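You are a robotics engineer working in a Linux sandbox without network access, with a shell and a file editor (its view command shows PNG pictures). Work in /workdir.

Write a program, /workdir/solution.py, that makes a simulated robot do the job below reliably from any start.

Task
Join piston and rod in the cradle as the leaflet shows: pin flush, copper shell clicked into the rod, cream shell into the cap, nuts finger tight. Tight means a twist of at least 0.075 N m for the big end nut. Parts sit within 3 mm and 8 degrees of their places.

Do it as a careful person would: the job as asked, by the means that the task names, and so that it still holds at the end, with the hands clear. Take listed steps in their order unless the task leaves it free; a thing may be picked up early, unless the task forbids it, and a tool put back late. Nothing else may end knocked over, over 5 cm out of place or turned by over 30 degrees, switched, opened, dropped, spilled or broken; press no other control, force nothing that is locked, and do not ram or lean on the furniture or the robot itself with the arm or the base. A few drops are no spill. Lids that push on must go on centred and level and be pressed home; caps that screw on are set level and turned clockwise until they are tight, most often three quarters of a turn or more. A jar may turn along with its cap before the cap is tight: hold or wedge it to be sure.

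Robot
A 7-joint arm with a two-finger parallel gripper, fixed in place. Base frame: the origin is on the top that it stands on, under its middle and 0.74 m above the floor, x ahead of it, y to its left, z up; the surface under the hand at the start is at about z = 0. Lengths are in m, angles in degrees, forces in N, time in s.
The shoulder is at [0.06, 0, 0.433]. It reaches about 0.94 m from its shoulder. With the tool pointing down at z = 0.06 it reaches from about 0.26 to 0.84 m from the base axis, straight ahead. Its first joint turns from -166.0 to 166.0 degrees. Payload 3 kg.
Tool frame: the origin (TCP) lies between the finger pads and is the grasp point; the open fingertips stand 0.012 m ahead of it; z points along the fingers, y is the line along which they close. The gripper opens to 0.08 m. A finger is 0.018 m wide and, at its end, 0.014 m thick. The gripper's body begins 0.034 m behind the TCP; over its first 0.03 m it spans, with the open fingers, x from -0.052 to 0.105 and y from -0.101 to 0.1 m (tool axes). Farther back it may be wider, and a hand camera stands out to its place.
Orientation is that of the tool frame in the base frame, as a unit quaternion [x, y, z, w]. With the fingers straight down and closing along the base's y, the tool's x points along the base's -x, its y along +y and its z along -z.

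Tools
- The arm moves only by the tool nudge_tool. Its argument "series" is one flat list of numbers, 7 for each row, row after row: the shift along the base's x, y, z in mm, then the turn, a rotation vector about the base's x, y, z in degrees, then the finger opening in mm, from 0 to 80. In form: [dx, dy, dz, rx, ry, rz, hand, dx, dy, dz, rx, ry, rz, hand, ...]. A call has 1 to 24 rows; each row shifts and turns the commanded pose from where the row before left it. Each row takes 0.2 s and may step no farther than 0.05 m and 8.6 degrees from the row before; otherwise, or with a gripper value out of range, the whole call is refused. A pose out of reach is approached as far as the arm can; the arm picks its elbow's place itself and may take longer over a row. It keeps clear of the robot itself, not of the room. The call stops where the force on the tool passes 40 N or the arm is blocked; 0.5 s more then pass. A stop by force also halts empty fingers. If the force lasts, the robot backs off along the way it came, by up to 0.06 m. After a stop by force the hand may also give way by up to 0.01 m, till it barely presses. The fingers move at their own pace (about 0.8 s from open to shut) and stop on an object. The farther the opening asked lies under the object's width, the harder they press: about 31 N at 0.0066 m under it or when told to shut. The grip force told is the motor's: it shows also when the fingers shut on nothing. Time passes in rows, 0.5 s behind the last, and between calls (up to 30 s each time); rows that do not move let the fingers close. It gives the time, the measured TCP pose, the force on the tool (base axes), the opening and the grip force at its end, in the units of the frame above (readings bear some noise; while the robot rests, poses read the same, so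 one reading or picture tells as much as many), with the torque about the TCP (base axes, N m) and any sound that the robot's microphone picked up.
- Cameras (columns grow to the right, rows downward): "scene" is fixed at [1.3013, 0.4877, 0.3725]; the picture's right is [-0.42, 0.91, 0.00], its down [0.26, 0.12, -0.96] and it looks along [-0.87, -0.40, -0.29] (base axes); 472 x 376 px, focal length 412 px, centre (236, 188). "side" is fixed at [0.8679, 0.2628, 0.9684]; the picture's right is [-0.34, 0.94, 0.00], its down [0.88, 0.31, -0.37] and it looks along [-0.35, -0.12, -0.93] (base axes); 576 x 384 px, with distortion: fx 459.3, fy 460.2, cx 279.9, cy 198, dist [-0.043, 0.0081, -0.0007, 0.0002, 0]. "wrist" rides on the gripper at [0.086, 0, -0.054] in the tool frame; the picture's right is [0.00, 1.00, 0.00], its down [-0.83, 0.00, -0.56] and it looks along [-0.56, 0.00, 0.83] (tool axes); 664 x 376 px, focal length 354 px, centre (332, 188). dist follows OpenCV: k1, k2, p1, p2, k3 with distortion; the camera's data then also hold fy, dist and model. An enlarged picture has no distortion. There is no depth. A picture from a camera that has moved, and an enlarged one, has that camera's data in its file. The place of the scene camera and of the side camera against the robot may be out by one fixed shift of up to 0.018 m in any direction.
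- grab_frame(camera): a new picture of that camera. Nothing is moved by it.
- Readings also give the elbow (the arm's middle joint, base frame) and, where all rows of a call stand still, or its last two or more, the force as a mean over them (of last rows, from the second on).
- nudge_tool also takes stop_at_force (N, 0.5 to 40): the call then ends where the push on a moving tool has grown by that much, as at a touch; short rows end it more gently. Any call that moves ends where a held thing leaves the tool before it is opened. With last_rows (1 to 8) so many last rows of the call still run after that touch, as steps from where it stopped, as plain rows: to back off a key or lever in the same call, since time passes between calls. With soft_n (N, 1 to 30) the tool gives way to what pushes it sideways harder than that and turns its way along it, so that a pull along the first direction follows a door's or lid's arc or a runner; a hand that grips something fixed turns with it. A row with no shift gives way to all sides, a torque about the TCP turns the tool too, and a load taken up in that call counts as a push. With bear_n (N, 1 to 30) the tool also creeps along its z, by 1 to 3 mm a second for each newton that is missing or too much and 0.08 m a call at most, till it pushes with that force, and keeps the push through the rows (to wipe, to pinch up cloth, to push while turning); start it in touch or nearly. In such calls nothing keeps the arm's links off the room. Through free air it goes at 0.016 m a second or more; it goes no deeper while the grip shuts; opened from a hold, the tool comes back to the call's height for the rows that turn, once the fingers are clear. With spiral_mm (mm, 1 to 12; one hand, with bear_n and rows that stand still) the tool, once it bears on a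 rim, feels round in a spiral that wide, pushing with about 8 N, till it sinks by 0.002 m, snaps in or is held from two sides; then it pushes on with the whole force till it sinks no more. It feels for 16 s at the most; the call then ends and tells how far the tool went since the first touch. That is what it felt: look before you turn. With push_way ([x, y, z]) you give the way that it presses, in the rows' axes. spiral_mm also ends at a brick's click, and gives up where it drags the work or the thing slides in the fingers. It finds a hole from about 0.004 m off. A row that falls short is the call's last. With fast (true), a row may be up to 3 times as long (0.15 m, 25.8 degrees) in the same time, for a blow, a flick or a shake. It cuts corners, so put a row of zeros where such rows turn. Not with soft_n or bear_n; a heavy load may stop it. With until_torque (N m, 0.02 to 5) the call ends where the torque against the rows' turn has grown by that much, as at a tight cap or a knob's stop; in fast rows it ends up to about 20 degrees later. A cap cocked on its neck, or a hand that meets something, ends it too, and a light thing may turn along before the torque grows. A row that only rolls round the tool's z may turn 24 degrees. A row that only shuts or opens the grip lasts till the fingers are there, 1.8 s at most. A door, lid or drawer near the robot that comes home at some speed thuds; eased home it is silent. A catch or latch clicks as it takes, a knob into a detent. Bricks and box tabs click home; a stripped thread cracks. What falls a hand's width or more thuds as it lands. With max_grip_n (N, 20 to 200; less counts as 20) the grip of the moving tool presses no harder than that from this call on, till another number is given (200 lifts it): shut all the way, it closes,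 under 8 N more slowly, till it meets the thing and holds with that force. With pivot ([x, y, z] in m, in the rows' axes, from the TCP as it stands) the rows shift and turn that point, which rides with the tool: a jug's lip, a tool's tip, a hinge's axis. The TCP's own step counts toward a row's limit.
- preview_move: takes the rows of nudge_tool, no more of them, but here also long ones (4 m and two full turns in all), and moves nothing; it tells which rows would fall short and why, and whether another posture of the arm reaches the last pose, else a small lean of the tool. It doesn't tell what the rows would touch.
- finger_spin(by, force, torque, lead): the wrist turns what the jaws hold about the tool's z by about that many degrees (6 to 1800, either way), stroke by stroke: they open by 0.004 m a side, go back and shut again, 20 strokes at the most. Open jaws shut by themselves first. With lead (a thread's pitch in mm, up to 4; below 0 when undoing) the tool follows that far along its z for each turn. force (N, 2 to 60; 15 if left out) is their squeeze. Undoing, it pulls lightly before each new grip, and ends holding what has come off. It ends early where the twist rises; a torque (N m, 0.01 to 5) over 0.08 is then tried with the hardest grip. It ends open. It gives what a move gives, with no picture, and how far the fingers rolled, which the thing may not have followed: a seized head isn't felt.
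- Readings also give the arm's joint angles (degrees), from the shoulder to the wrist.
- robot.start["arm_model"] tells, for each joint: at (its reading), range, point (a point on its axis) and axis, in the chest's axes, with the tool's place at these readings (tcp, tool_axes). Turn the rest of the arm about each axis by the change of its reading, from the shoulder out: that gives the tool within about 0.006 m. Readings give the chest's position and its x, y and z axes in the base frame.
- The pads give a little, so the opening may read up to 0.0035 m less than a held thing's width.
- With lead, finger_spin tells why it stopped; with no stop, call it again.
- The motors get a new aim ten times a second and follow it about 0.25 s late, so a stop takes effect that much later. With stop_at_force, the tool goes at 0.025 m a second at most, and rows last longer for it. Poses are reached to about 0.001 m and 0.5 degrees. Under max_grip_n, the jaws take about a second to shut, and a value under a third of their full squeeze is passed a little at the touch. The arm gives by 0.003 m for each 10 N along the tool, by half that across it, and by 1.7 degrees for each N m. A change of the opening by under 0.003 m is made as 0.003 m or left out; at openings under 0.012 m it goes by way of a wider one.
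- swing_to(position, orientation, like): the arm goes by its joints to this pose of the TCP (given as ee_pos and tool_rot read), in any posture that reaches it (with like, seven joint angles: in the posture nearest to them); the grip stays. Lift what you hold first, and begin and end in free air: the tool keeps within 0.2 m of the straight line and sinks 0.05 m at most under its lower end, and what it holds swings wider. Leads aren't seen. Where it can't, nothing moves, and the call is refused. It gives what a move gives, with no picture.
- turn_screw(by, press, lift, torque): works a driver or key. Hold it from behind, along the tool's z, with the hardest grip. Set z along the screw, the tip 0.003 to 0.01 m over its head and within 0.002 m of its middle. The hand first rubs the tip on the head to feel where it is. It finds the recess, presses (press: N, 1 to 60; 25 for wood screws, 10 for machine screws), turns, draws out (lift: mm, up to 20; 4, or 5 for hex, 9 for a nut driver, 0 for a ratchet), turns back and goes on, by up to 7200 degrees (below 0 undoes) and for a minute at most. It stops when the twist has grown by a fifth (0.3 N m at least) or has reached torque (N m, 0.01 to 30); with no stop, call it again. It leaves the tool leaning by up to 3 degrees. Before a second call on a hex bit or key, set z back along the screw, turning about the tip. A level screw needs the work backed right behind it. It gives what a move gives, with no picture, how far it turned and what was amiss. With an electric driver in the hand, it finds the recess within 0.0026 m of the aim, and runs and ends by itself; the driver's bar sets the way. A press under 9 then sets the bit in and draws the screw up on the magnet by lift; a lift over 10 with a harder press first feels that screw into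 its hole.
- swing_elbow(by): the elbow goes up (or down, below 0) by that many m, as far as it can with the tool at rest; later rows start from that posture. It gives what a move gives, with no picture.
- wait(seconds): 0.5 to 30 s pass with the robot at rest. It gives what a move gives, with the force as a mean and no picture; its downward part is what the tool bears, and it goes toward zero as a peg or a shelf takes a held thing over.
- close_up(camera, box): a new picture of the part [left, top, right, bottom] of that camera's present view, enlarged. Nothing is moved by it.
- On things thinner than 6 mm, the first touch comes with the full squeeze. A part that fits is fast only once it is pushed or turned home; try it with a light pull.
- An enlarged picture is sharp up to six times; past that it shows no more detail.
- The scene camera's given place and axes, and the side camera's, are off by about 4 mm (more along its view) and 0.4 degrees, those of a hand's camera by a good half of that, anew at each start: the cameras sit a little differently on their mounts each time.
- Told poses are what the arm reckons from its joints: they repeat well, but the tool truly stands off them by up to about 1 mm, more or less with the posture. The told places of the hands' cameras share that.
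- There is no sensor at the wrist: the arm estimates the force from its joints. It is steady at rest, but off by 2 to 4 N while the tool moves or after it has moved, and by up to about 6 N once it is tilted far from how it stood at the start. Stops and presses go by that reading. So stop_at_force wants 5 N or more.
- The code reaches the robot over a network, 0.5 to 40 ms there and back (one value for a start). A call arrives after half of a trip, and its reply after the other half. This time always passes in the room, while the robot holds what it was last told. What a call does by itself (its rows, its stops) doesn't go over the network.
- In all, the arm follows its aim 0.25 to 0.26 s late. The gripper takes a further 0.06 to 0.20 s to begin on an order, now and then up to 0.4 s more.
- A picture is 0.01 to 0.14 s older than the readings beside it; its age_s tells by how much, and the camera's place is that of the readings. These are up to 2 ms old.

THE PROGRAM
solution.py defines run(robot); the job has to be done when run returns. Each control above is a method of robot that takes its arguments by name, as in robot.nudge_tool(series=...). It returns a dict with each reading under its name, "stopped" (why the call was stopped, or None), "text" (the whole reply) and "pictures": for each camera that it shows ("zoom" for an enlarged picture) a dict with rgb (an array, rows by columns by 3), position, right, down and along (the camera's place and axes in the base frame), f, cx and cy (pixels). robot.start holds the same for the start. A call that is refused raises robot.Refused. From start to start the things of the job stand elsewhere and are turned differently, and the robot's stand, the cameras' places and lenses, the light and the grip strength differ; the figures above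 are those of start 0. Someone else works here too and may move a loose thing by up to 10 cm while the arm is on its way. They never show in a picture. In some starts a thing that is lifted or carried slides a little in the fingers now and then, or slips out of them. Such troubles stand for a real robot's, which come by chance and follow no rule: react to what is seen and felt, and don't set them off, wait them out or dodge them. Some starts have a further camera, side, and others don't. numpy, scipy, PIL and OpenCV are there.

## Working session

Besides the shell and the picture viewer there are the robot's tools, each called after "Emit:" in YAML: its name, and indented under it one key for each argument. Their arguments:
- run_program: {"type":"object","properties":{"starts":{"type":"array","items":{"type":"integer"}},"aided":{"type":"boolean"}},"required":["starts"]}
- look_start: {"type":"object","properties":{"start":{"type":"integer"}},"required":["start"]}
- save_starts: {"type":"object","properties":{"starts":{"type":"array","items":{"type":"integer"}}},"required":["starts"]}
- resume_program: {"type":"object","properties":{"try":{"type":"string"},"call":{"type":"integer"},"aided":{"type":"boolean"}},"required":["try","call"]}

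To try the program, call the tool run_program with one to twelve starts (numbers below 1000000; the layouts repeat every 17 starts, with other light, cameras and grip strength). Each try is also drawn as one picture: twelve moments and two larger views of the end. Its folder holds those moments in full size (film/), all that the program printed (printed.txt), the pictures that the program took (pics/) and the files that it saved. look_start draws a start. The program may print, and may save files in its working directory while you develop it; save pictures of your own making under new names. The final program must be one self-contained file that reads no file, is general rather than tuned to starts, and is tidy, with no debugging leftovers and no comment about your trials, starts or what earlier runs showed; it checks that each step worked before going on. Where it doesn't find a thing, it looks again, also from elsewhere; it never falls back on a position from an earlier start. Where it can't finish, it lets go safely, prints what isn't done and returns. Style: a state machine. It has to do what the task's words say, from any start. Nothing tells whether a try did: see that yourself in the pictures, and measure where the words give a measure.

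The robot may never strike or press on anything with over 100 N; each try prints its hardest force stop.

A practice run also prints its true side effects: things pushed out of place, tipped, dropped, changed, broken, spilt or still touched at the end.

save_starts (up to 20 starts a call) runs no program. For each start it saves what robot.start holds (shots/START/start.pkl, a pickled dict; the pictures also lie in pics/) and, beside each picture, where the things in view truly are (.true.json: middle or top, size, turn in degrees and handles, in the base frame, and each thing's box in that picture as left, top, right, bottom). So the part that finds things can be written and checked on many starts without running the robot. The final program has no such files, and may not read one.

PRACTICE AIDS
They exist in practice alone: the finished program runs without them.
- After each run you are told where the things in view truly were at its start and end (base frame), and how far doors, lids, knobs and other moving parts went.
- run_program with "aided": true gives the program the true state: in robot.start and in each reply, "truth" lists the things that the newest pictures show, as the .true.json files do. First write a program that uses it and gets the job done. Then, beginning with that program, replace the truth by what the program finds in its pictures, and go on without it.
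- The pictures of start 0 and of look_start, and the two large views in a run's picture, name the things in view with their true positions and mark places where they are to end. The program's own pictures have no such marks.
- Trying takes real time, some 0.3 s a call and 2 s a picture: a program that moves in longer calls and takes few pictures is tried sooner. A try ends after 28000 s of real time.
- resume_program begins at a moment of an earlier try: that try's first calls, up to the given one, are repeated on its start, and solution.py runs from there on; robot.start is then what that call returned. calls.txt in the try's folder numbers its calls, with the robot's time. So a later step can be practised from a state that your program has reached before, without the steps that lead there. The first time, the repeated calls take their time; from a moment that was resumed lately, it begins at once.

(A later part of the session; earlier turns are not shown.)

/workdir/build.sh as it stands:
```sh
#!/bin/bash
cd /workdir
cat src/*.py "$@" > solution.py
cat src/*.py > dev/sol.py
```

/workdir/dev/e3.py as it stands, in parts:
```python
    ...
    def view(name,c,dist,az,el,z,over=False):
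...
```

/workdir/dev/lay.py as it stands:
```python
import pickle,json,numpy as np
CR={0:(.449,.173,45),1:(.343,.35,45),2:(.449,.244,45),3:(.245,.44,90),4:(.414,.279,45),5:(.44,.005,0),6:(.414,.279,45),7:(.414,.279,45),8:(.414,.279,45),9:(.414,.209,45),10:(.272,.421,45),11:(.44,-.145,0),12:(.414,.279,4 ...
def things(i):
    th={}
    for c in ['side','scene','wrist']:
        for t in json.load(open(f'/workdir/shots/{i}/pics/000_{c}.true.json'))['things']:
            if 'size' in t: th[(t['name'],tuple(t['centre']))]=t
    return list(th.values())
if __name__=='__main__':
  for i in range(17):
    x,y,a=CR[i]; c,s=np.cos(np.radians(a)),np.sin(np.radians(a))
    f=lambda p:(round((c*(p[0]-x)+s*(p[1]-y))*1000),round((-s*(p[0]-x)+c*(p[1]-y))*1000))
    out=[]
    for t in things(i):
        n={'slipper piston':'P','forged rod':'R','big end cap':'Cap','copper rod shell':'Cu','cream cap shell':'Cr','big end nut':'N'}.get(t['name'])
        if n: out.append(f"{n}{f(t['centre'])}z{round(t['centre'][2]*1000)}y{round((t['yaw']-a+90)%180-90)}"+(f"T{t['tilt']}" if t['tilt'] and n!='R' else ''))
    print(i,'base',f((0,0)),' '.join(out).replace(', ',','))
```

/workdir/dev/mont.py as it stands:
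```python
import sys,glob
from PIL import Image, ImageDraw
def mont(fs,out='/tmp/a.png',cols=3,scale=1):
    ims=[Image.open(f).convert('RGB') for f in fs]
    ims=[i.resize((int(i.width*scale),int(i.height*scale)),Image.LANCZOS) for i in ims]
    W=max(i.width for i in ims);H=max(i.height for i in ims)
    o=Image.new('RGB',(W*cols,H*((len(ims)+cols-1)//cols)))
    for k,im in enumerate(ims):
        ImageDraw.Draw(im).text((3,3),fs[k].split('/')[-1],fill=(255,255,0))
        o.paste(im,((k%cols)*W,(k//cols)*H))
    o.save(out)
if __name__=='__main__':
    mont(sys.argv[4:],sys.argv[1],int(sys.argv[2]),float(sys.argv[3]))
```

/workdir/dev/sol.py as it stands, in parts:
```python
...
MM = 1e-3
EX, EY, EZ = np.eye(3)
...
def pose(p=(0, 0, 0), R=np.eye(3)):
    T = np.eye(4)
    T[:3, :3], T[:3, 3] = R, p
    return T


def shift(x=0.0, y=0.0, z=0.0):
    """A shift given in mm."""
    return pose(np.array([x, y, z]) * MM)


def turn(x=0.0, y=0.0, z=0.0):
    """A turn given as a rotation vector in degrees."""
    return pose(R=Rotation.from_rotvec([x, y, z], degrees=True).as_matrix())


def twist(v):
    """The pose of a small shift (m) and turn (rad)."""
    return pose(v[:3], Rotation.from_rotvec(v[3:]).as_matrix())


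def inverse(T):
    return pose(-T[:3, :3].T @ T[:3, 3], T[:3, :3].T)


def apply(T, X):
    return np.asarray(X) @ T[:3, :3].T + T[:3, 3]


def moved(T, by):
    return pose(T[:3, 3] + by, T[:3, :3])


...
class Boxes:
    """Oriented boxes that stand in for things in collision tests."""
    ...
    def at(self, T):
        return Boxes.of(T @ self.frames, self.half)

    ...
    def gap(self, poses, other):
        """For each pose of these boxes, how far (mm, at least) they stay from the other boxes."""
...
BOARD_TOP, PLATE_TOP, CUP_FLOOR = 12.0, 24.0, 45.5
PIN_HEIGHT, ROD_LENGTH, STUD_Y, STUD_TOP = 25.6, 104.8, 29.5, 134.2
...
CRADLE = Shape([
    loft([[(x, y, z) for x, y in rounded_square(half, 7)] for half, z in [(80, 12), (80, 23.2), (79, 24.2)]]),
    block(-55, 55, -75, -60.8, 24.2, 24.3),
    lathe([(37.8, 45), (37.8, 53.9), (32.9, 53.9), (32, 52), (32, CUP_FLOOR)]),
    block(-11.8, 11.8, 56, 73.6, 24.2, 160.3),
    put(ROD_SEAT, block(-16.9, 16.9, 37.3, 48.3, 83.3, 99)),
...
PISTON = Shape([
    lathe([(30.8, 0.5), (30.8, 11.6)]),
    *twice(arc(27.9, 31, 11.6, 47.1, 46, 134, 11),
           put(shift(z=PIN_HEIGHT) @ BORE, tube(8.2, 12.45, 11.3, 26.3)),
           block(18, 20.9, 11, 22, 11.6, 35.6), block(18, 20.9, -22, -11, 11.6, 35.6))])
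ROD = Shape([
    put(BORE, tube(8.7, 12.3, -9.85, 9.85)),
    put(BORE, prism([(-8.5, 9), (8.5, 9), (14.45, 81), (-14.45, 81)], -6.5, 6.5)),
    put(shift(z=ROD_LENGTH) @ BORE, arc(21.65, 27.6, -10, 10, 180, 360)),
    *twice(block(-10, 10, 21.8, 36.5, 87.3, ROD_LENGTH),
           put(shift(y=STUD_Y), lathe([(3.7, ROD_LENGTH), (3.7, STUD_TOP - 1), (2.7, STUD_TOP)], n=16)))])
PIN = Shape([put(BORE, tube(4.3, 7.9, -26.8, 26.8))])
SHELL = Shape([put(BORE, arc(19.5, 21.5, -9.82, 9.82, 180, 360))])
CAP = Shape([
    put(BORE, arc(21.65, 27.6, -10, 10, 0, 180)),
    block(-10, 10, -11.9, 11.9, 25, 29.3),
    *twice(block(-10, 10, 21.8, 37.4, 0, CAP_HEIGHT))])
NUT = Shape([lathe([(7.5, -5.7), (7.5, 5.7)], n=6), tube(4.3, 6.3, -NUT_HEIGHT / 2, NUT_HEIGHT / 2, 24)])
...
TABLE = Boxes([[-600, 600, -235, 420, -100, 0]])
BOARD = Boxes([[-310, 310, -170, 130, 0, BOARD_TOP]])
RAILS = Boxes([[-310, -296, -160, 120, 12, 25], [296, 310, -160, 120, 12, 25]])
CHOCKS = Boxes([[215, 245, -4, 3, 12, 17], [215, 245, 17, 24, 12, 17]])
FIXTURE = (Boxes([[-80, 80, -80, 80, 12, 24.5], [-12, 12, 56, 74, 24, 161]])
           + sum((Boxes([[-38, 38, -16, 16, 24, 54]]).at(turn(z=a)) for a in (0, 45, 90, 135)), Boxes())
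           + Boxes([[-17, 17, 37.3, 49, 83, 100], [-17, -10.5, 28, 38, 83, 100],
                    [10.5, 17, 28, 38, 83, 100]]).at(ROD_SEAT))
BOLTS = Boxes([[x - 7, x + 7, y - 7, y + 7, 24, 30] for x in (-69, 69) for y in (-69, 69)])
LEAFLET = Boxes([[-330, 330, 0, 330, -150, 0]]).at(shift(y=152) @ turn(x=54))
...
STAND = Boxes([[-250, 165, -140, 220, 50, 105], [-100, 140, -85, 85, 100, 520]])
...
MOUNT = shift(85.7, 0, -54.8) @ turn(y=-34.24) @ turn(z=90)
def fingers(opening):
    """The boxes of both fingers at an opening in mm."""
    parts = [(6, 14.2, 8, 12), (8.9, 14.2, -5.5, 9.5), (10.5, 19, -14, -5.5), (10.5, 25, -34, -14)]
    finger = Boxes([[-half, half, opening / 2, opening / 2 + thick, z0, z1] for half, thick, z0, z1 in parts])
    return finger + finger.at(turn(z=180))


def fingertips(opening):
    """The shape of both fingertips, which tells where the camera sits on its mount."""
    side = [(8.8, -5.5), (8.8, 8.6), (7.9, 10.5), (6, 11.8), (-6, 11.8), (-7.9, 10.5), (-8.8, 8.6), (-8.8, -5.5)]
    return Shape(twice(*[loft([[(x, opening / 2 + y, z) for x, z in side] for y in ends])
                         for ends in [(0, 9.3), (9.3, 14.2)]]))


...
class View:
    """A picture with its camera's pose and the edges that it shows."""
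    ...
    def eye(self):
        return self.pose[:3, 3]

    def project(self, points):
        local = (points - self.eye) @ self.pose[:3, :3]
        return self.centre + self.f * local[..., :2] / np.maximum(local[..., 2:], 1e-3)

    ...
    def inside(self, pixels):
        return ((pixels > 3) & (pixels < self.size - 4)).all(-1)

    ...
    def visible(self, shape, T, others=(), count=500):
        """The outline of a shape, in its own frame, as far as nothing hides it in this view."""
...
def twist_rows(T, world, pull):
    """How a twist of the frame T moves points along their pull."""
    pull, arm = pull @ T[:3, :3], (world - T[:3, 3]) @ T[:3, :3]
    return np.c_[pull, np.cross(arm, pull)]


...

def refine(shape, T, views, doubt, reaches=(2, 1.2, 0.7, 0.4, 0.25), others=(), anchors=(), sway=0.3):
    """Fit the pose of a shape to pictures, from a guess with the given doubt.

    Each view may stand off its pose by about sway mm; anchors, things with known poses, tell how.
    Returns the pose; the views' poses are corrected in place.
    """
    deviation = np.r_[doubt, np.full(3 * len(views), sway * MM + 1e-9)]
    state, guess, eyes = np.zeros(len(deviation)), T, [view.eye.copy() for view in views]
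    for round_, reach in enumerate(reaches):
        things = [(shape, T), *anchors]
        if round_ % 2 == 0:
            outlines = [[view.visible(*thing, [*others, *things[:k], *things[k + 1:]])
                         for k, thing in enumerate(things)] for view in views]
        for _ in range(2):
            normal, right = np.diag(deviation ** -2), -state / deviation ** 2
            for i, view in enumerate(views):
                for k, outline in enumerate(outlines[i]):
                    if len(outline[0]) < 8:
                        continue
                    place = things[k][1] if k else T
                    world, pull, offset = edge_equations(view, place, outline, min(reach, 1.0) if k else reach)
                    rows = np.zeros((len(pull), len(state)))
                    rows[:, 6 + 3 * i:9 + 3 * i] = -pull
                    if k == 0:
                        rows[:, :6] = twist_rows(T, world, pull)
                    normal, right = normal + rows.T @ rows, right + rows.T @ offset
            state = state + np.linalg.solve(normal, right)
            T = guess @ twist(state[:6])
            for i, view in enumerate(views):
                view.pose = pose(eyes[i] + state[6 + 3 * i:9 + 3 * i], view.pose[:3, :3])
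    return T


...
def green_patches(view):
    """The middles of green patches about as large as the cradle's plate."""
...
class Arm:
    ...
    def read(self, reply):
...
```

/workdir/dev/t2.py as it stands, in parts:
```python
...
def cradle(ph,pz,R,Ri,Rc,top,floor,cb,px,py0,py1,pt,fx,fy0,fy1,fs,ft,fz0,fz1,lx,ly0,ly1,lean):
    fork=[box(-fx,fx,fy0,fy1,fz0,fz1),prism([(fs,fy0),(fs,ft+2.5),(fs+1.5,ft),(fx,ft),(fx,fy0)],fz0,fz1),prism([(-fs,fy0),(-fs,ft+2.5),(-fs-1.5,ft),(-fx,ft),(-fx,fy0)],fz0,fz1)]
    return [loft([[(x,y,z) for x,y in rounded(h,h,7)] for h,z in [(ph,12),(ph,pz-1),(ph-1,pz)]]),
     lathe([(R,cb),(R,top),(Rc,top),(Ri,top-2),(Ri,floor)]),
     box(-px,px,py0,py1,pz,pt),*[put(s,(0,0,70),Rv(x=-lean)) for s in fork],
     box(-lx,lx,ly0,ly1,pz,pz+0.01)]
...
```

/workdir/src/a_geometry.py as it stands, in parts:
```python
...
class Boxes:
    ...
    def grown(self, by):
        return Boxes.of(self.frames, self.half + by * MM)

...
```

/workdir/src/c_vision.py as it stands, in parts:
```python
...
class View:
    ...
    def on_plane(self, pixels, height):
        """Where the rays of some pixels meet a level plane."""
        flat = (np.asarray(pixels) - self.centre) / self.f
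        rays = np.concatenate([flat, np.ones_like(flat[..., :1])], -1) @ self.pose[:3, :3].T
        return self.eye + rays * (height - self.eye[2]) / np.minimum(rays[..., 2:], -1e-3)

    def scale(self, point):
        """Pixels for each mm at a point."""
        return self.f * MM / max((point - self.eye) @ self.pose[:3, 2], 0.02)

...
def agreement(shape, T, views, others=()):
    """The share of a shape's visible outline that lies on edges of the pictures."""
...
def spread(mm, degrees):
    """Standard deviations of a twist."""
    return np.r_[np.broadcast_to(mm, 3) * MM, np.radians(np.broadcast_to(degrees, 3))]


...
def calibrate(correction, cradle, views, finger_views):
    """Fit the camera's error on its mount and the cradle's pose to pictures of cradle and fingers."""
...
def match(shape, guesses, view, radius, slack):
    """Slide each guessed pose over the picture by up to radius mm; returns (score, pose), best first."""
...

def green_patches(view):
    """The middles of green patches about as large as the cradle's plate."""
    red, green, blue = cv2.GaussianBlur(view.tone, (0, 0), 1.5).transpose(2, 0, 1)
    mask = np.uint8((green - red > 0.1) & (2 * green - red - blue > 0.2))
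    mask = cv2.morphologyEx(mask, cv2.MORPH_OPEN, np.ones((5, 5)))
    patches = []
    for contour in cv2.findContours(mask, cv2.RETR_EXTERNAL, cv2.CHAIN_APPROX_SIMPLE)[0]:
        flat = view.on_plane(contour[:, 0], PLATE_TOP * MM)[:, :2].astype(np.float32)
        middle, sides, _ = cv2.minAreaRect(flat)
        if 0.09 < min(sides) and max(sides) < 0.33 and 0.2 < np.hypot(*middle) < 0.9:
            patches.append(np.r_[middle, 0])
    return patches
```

View /tmp/m.png

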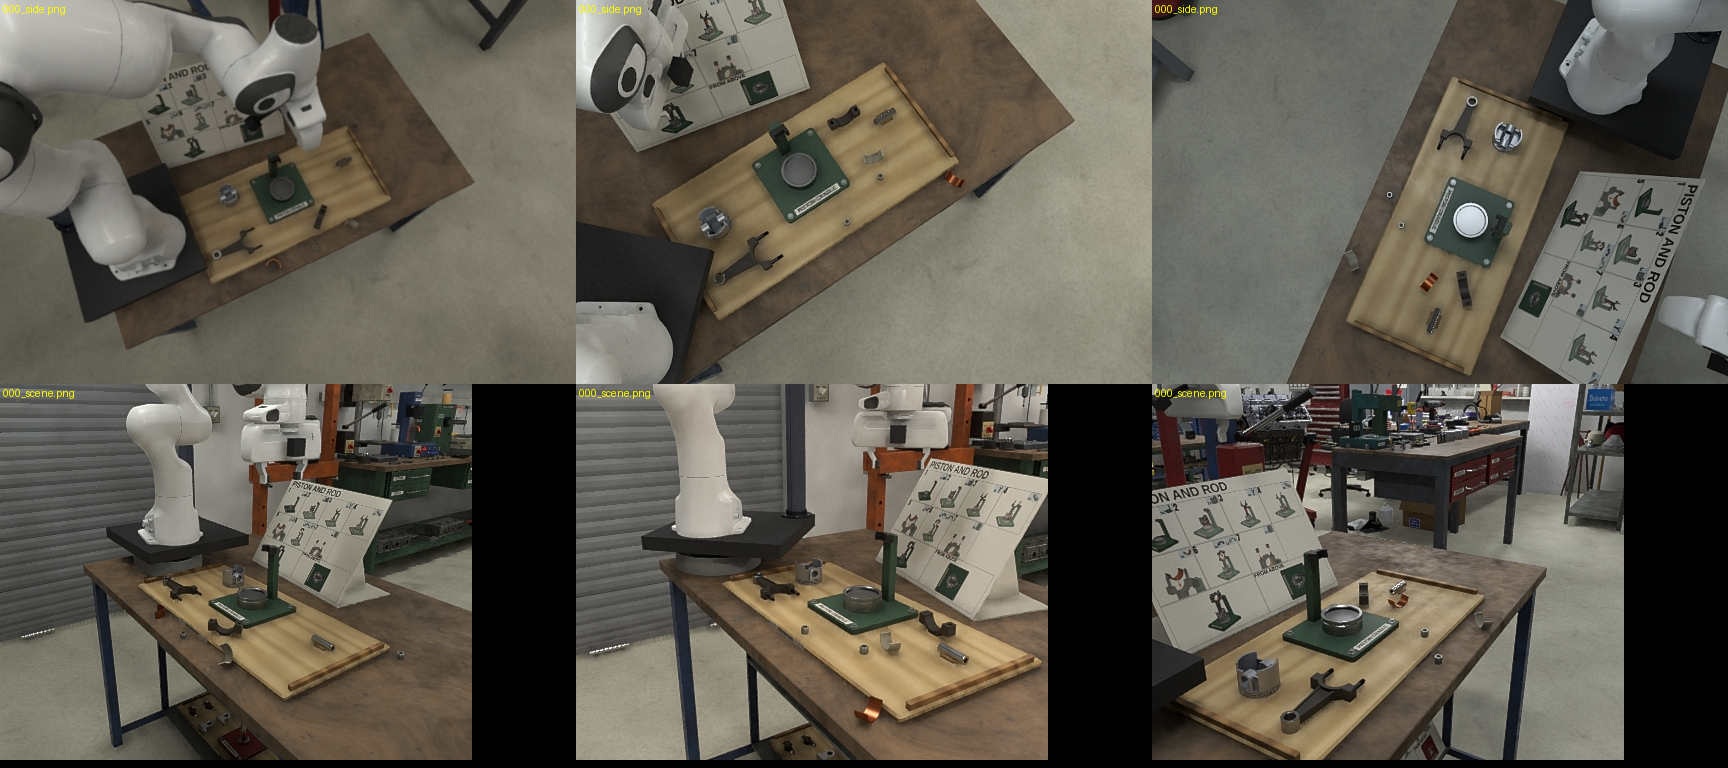

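```bash
cd /workdir; cat > src/e_bench.py <<'E'


# ------------------------------------------------------------------------------------- bench

@dataclass
class Grasp:
    tool: np.ndarray        # the tool's pose in the part's frame
    width: float            # mm between the pads
    cost: float

    @property
    def opening(self):
        return min(self.width + 10, 80)


def fan(centre, width, depths, cost=0.0, angles=range(0, 360, 8)):
    """Grasps that close along the y of a frame in a part, from all round and with the camera on either side.

    The tool stays back from the frame's origin by one of the depths; the first ones are the best.
    """
    return [Grasp(centre @ turn(y=180 + a) @ shift(z=-back) @ turn(z=roll), width, cost + 0.4 * rank)
            for a in angles for rank, back in enumerate(depths) for roll in (0, 180)]


ALONG_BORE = turn(z=90)
UPRIGHT, UPSIDE_DOWN, ON_FACE, ON_FLANK = np.eye(4), turn(y=180), turn(y=90), turn(x=90)
HALF_TURNS = [np.eye(4), turn(z=180)]


@dataclass(eq=False)
class Part:
    name: str
    shape: Shape
    rests: list             # the ways that it can lie, beginning with the one that it is fitted from
    twins: list             # turns that leave it looking the same
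    grasps: list            # grasps by which it can be fitted
    other_grasps: list      # grasps that only serve to lay it down differently
    pose: np.ndarray = None
    fitted: bool = False

    @property
    def middle(self):
        return apply(self.pose, self.shape.middle)


def shell(name):
    return Part(name, SHELL, [UPRIGHT, ON_FACE, UPSIDE_DOWN], HALF_TURNS,
                fan(shift(z=-21.5) @ ALONG_BORE, 19.6, [12.0], angles=[0]),
                [grasp for a in range(-60, 61, 15) for grasp in
                 fan(turn(x=a) @ shift(z=-21.5) @ ALONG_BORE, 19.6, [5, 9, 12], 0.5, range(-40, 41, 20))]
                + fan(shift(z=-2), 43, [0, 4, 7]))


def nut(name):
    flats = [turn(z=a) for a in range(0, 180, 60)]
    return Part(name, NUT, [UPRIGHT, ON_FLANK], [turn(y=a) @ turn(z=b) for a in (0, 180) for b in range(0, 360, 60)],
                [grasp for T in flats for grasp in fan(T, 13, [13.5], angles=[0, 180])],
                [grasp for T in flats for grasp in fan(T, 13, [6, 9]) + fan(T @ ALONG_BORE, 15, [6, 9], 0.5)])


class Bench:
    """What is known about the cradle and the parts."""

    def __init__(self):
        self.cradle = None
        self.piston = Part('piston', PISTON, [UPRIGHT, ON_FLANK, UPSIDE_DOWN], HALF_TURNS,
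                           fan(shift(z=PIN_HEIGHT) @ ALONG_BORE, 54, [3, 6]), fan(shift(z=32), 62, [0, 5], 0.5))
        self.rod = Part('rod', ROD, [ON_FACE, turn(x=103)], HALF_TURNS,
                        fan(shift(z=60), 25.8, [3.5, 5]), fan(shift(z=65) @ ALONG_BORE, 13, [0, 5], 0.5))
        self.pin = Part('pin', PIN, [UPRIGHT, ON_FACE], [turn(z=a) @ turn(x=b) for a in (0, 180) for b in (0, -10, 10)],
                        [grasp for end in (-24, 24) for grasp in fan(shift(x=end), 16, [4.5], angles=range(-44, 45, 4))],
                        fan(shift(), 16, [4.5, 10, 20]))
        self.copper, self.cream = shell('copper shell'), shell('cream shell')
        self.cap = Part('cap', CAP, [UPSIDE_DOWN, ON_FACE, UPRIGHT], HALF_TURNS,
                        fan(shift(z=9.8), 74.8, [3.5, 5.5]), fan(shift(z=22) @ ALONG_BORE, 20, [3, 7], 0.5))
        self.nuts = [nut('first nut'), nut('second nut')]
        self.parts = [self.piston, self.rod, self.pin, self.copper, self.cream, self.cap, *self.nuts]

    def known(self, *without):
        return [part for part in self.parts if part.pose is not None and part not in without]

    def supports(self):
        return (TABLE + BOARD).at(self.cradle)

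    def furniture(self):
        return STAND + (RAILS + CHOCKS + FIXTURE + BOLTS + LEAFLET).at(self.cradle)

    def things(self, *without):
        """The boxes of all that stands on the table and the board."""
        return sum((part.shape.boxes.at(part.pose) for part in self.known(*without)), self.furniture())

    def obstacles(self, *without):
        return self.supports() + self.things(*without)

    def scenery(self, *without):
        """The shapes that may hide a part from the camera."""
        return [(CRADLE, self.cradle)] + [(part.shape, part.pose) for part in self.known(*without)]

    def ground(self, points):
        """The height of the table, the board or the cradle's plate under some points."""
        x, y, _ = np.moveaxis(apply(inverse(self.cradle), points) / MM, -1, 0)
        height = np.select([(abs(x) < 80) & (abs(y) < 80), (abs(x) < 310) & (abs(y + 20) < 150)], [PLATE_TOP, BOARD_TOP])
        return self.cradle[2, 3] + height * MM

    def rested(self, shape, T):
        """The pose, raised or lowered until the shape touches what is under it."""
        corners = apply(T, shape.corners)
        return moved(T, EZ * (self.ground(corners) - corners[:, 2]).max())

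    def free_spots(self, part):
        """Roomy places on the board within easy reach, the best first."""
        spots = np.array([self.cradle @ shift(x, y, BOARD_TOP) for x in range(-240, 241, 20) for y in range(-120, 61, 20)])
        probe = Boxes([[-1, 1, -1, 1, 1, 60]])
        room = np.minimum(probe.gap(spots, self.things(part)), part.shape.radius / MM + 45)
        reach = np.hypot(spots[:, 0, 3], spots[:, 1, 3])
        cost = -room / 10 + (np.abs(reach - 0.55) / 0.1) ** 2 + np.linalg.norm(spots[:, :3, 3] - part.middle, axis=1) * 3
        return spots[np.argsort(cost), :3, 3]
E
python3 - <<'E'
s=open('/workdir/src/c_vision.py').read()
s=s.replace('''def refine(shape, T, views, doubt, reaches=(2, 1.2, 0.7, 0.4, 0.25), others=(), anchors=(), sway=0.3):
    """Fit the pose of a shape to pictures, from a guess with the given doubt.
''','''def refine(shape, T, views, doubt, reaches=(2, 1.2, 0.7, 0.4, 0.25), others=(), anchors=(), sway=0.3, about=None):
    """Fit the pose of a shape to pictures, from a guess with the given doubt about a frame of the shape.
''')
s=s.replace('''    state, guess, eyes = np.zeros(len(deviation)), T, [view.eye.copy() for view in views]
''','''    about = pose(shape.middle) if about is None else about
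    state, guess, eyes = np.zeros(len(deviation)), T, [view.eye.copy() for view in views]
''')
s=s.replace("rows[:, :6] = twist_rows(T, world, pull)\n                    normal","rows[:, :6] = twist_rows(T @ about, world, pull)\n                    normal")
s=s.replace("T = guess @ twist(state[:6])\n","T = guess @ about @ twist(state[:6]) @ inverse(about)\n")
open('/workdir/src/c_vision.py','w').write(s)
E
cat > dev/t7.py <<'E'
from sol import *
import pickle,time,json
from PIL import Image
np.set_printoptions(precision=3,suppress=True,linewidth=200)
def load(p):
    d=json.load(open(p[:-4]+'.json')); d['rgb']=np.array(Image.open(p).convert('RGB')); return d
def draw(view,things,scale=1):
    im=cv2.resize(view.rgb,None,fx=scale,fy=scale,interpolation=cv2.INTER_CUBIC).copy()
    for k,(shape,T) in enumerate(things):
        pts,_=view.visible(shape,T,things[:k]+things[k+1:],count=700)
        for x,y in (view.project(apply(T,pts))+.5)*scale-.5:
            im[int(round(y)),int(round(x))]=(255,0,255) if k else (0,255,0)
    return im
if __name__=='__main__':
    import lay
    for i in range(17):
        s=pickle.load(open(f'/workdir/shots/{i}/start.pkl','rb'))
        out=[]
        for c in ('wrist','scene','side'):
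            v=View(s['pictures'][c]); out.append((c,[(p[:2]-lay.CR[i][:2]).round(3).tolist() for p in green_patches(v)]))
        print(i,out)
E
./build.sh; cd dev; python3 t7.py; cat ../runs/007_start4/pics/020_zoom.json
```

```text
0 [('wrist', []), ('scene', []), ('side', [[-0.022, 0.02]])]
1 [('wrist', []), ('scene', []), ('side', [[0.006, 0.002]])]
2 [('wrist', []), ('scene', []), ('side', [])]
3 [('wrist', []), ('scene', []), ('side', [[-0.013, 0.012]])]
4 [('wrist', []), ('scene', []), ('side', [[-0.014, -0.003]])]
5 [('wrist', []), ('scene', []), ('side', [[-0.002, 0.017]])]
6 [('wrist', []), ('scene', []), ('side', [])]
7 [('wrist', [[0.002, 0.014]]), ('scene', []), ('side', [[-0.005, 0.025]])]
8 [('wrist', [[-0.003, -0.003]]), ('scene', [[-0.017, -0.01]]), ('side', [])]
9 [('wrist', []), ('scene', []), ('side', [[-0.012, 0.013]])]
10 [('wrist', [[0.026, 0.03]]), ('scene', []), ('side', [[-0.018, 0.012]])]
11 [('wrist', []), ('scene', []), ('side', [])]
12 [('wrist', [[-0.014, 0.01]]), ('scene', [[-0.011, 0.003]]), ('side', [[-0.011, 0.001]])]
13 [('wrist', []), ('scene', []), ('side', [[-0.013, 0.011]])]
14 [('wrist', []), ('scene', []), ('side', [[-0.012, 0.003]])]
15 [('wrist', []), ('scene', [[0.005, -0.027]]), ('side', [[0.005, 0.009]])]
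16 [('wrist', []), ('scene', []), ('side', [[0.004, -0.009]])]
{"position": [0.2953, 0.1607, 0.3199], "right": [-0.7068, 0.7075, -0.0006], "down": [0.5859, 0.5857, 0.5601], "along": [0.3965, 0.3956, -0.8284], "f": 530.8, "cx": 332.7, "cy": 188.7, "age_s": 0.024}
```

```bash
cd /workdir/dev; python3 mont.py /tmp/m.png 4 0.6 ../shots/{0,1,2,3,4,5,6,7,8,9,10,11,12,13,14,15}/pics/000_wrist.png; cat > t8.py <<'E'
from t7 import *
import lay
for i in range(17):
    s=pickle.load(open(f'/workdir/shots/{i}/start.pkl','rb'))
    x,y,a=lay.CR[i]; C=pose([x,y,0])@turn(z=a); out=[]
    for c in ('wrist','scene','side'):
        v=View(s['pictures'][c])
        def col(pts):
            px=v.project(apply(C,np.array(pts)*MM)); px=px[v.inside(px)].round().astype(int)
            return np.median(v.rgb[px[:,1],px[:,0]],0).astype(int).tolist() if len(px)>1 else None
        out.append((col([(sx*55,sy*45,24) for sx in (-1,1) for sy in (-1,0,1)]),col([(sx*100,sy*60,12) for sx in (-2.5,-1,1,2.5) for sy in (-1,0,1)])))
    print(i,out)
E
python3 t8.py
```

```text
0 [([48, 58, 50], [132, 116, 86]), ([78, 80, 73], [148, 133, 95]), ([36, 49, 42], [124, 114, 85])]
1 [([64, 74, 58], [160, 132, 91]), ([69, 73, 57], [162, 135, 99]), ([55, 69, 55], [150, 128, 90])]
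2 [([57, 66, 57], [138, 112, 85]), ([55, 63, 56], [143, 117, 83]), ([101, 106, 104], [127, 106, 79])]
3 [(None, None), ([55, 71, 61], [173, 153, 111]), ([54, 67, 57], [160, 140, 100])]
4 [([54, 62, 56], [122, 106, 76]), ([56, 66, 59], [134, 114, 80]), ([62, 78, 66], [124, 109, 75])]
5 [([51, 63, 51], [145, 123, 87]), ([54, 68, 56], [148, 126, 86]), ([35, 46, 36], [109, 92, 65])]
6 [(None, [156, 127, 87]), ([55, 60, 48], [166, 131, 86]), ([45, 53, 42], [137, 111, 77])]
7 [([64, 79, 66], [168, 149, 108]), ([108, 118, 106], [187, 166, 127]), ([51, 65, 56], [118, 104, 77])]
8 [([72, 91, 77], [210, 181, 135]), ([66, 76, 65], [144, 122, 92]), ([61, 76, 68], [156, 137, 105])]
9 [(None, None), ([67, 80, 67], [150, 124, 89]), ([46, 58, 48], [126, 108, 74])]
10 [([52, 68, 55], [132, 112, 81]), ([72, 86, 70], [112, 96, 75]), ([50, 65, 53], [125, 105, 77])]
11 [(None, [154, 136, 99]), ([54, 70, 58], [143, 124, 90]), ([57, 70, 64], [127, 114, 91])]
12 [([42, 54, 46], [141, 123, 93]), ([39, 47, 40], [129, 106, 76]), ([36, 45, 36], [120, 109, 82])]
13 [(None, None), ([48, 65, 54], [134, 116, 82]), ([45, 64, 54], [119, 110, 84])]
14 [([93, 105, 98], [181, 162, 124]), ([91, 79, 59], [173, 129, 97]), ([67, 86, 76], [159, 139, 103])]
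15 [(None, None), ([38, 46, 38], [116, 95, 66]), ([45, 55, 44], [110, 95, 67])]
16 [(None, [107, 88, 62]), ([52, 66, 52], [147, 129, 93]), ([50, 59, 52], [118, 103, 77])]
```

View /tmp/m.png

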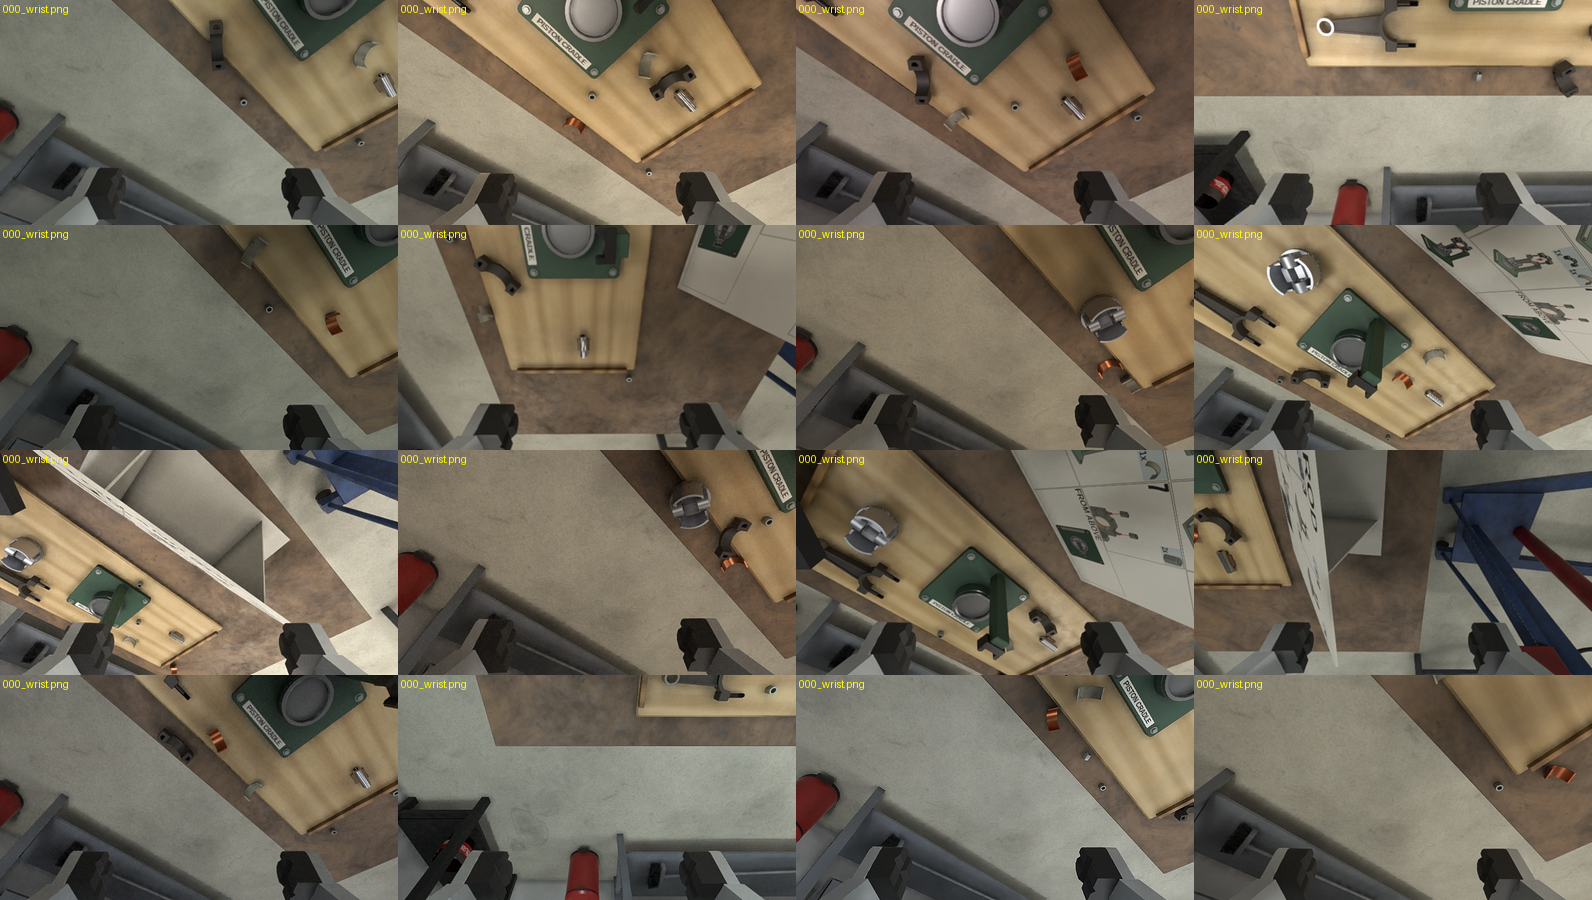

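```bash
cd /workdir; python3 - <<'E'
s=open('/workdir/src/c_vision.py').read()
a=s.index("def green_patches")
s=s[:a]+'''def green_spots(view, count=3):
    """The places at the height of the cradle's plate that are greenest against their surroundings."""
    green = view.tone[..., 1] - view.tone[..., 0]
    width = 50 * view.scale(view.on_plane(view.centre, 0))
    contrast = cv2.GaussianBlur(green, (0, 0), width) - cv2.GaussianBlur(green, (0, 0), 2 * width)
    rows, columns = np.nonzero(contrast == cv2.dilate(contrast, np.ones((31, 31))))
    best = np.argsort(-contrast[rows, columns])[:count]
    return view.on_plane(np.c_[columns, rows][best], PLATE_TOP * MM) * [1, 1, 0]
'''
open('/workdir/src/c_vision.py','w').write(s)
E
./build.sh; cd dev; cat > t9.py <<'E'
from t7 import *
import lay
R='/workdir/runs/007_start4/pics/'
def V(n,op=80):
    v=View(load(R+f'{n:03d}_zoom.png')); v.hand=fingers(op).grown(.4).at(inverse(MOUNT)); return v
def F(n,op):
    v=View(load(R+f'{n:03d}_zoom.png')); v.told=MOUNT; return v,fingertips(op)
C0=pose([.414,.279,0])@turn(z=45)
for cv,fv in [([20,26,32,38,44,49,56,62,68,74,80],[(3,79.9),(4,79.9),(7,50),(8,50),(12,20),(13,20)]),([20,32,44],[(3,79.9),(4,79.9)]),([26,38,49],[(7,50),(8,50)]),([56,62,68],[(12,20),(13,20)]),([56,74,80],[(3,79.9),(4,79.9)]),([56,74,80],[])]:
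    t=time.time(); views=[V(n) for n in cv]; fs=[F(*f) for f in fv]
    c,C=calibrate(np.eye(4),C0@shift(1,-2,0)@turn(z=1),views,fs)
    print(c[:3,3]/MM,Rotation.from_matrix(c[:3,:3]).as_rotvec(degrees=True),C[:3,3]/MM,Rotation.from_matrix(C[:3,:3]).as_rotvec(degrees=True),[round(agreement(CRADLE,C,[v]),2) for v in views],round(time.time()-t,1))
    if len(cv)>5:
        ims=[draw(v,[(CRADLE,C)]) for v in views[:6]]+[draw(v,[(s,np.eye(4))]) for v,s in fs[:2]]
        Image.fromarray(np.vstack([np.hstack(ims[k:k+2]) for k in range(0,8,2)])).save('/tmp/m.png')
for i in (1,5,7,8,10,12):
    s=pickle.load(open(f'/workdir/shots/{i}/start.pkl','rb')); v=View(s['pictures']['wrist']); t=time.time()
    for p in green_spots(v):
        m=match(CRADLE,[pose(p)@turn(z=a) for a in range(0,360,5)],v,60,3)
        T=refine(CRADLE,m[0][1],[v],spread([10,10,4],[.3,.3,5]),(6,4,3,2,1))
        print(i,p[:2]-lay.CR[i][:2],round(m[0][0],2),T[:3,3]-[*lay.CR[i][:2],0],Rotation.from_matrix(T[:3,:3]).as_rotvec(degrees=True)[2].round(1),round(agreement(CRADLE,T,[v]),2),round(time.time()-t,1))
E
python3 t9.py
```

```text
[-0.798 -2.575  3.204] [-0.124 -0.022  0.028] [414.006 278.325   0.443] [-0.002 -0.013 44.925] [np.float64(0.83), np.float64(0.49), np.float64(0.55), np.float64(0.89), np.float64(0.86), np.float64(0.65), np.float64(0.86), np.float64(0.89), np.float64(0.51), np.float64(0.48), np.float64(0.73)] 2.6
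[-0.858 -2.264  2.991] [ 0.061 -0.017  0.001] [413.868 278.538   0.002] [-0.002  0.005 44.968] [np.float64(0.91), np.float64(0.55), np.float64(0.86)] 0.7
[-1.036 -2.709  3.282] [-0.215  0.073 -0.049] [414.831 278.076   0.98 ] [-0.002 -0.02  45.148] [np.float64(0.47), np.float64(0.89), np.float64(0.64)] 0.7
[-0.885 -2.482  3.441] [-0.088  0.07   0.09 ] [413.074 278.175  -0.495] [-0.007  0.013 44.693] [np.float64(0.89), np.float64(0.92), np.float64(0.49)] 0.6
[-0.132 -2.895  3.182] [-0.374 -0.303  0.192] [415.186 279.202  -0.268] [-0.008 -0.016 44.645] [np.float64(0.84), np.float64(0.38), np.float64(0.68)] 0.6
[-2.34  0.6   1.17] [ 0.009 -0.072  0.433] [416.565 279.292   0.619] [-0.006 -0.004 44.479] [np.float64(0.84), np.float64(0.36), np.float64(0.6)] 0.4
1 [-0.011  0.053] 0.65 [-0.004  0.007 -0.002] 51.4 0.27 0.1
1 [-0.011 -0.055] 0.67 [-0.004 -0.012 -0.002] 44.4 0.27 0.2
1 [0.585 0.367] 0.21 [0.56  0.355 0.   ] 139.5 0.21 0.3
5 [ 0.045 -0.007] 0.52 [ 0.013 -0.002 -0.004] 0.1 0.33 0.1
5 [-0.     0.241] 0.36 [0.019 0.221 0.   ] 166.9 0.23 0.2
5 [0.315 0.514] 0.25 [0.3   0.516 0.   ] -0.1 0.23 0.3
7 [-0.022  0.008] 0.76 [0.003 0.001 0.   ] 45.2 0.9 0.2
7 [0.381 0.408] 0.19 [0.374 0.418 0.   ] 138.6 0.22 0.2
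7 [0.381 0.655] 0.19 [0.309 0.582 0.001] -42.9 0.47 0.3
8 [-0.017  0.006] 0.78 [-0.004 -0.002  0.002] 44.9 0.79 0.1
8 [-0.355  0.478] 0.31 [-0.379  0.507  0.001] 68.7 0.05 0.2
8 [0.366 0.66 ] 0.19 [ 0.365  0.649 -0.001] 136.1 0.28 0.2
10 [-0.028  0.003] 0.82 [-0.002  0.     0.001] 44.8 0.86 0.1
10 [ 0.158 -0.435] 0.3 [ 0.166 -0.404  0.001] 131.3 0.26 0.2
10 [ 0.289 -0.374] 0.27 [ 0.195 -0.344 -0.001] 45.7 0.19 0.2
12 [-0.033 -0.059] 0.62 [-0.011 -0.012  0.002] 44.9 0.44 0.1
12 [-0.032  0.059] 0.53 [-0.012  0.014 -0.002] 135.1 0.42 0.2
12 [0.629 0.491] 0.1 [ 0.528  0.373 -0.001] 136.1 0.36 0.2
```

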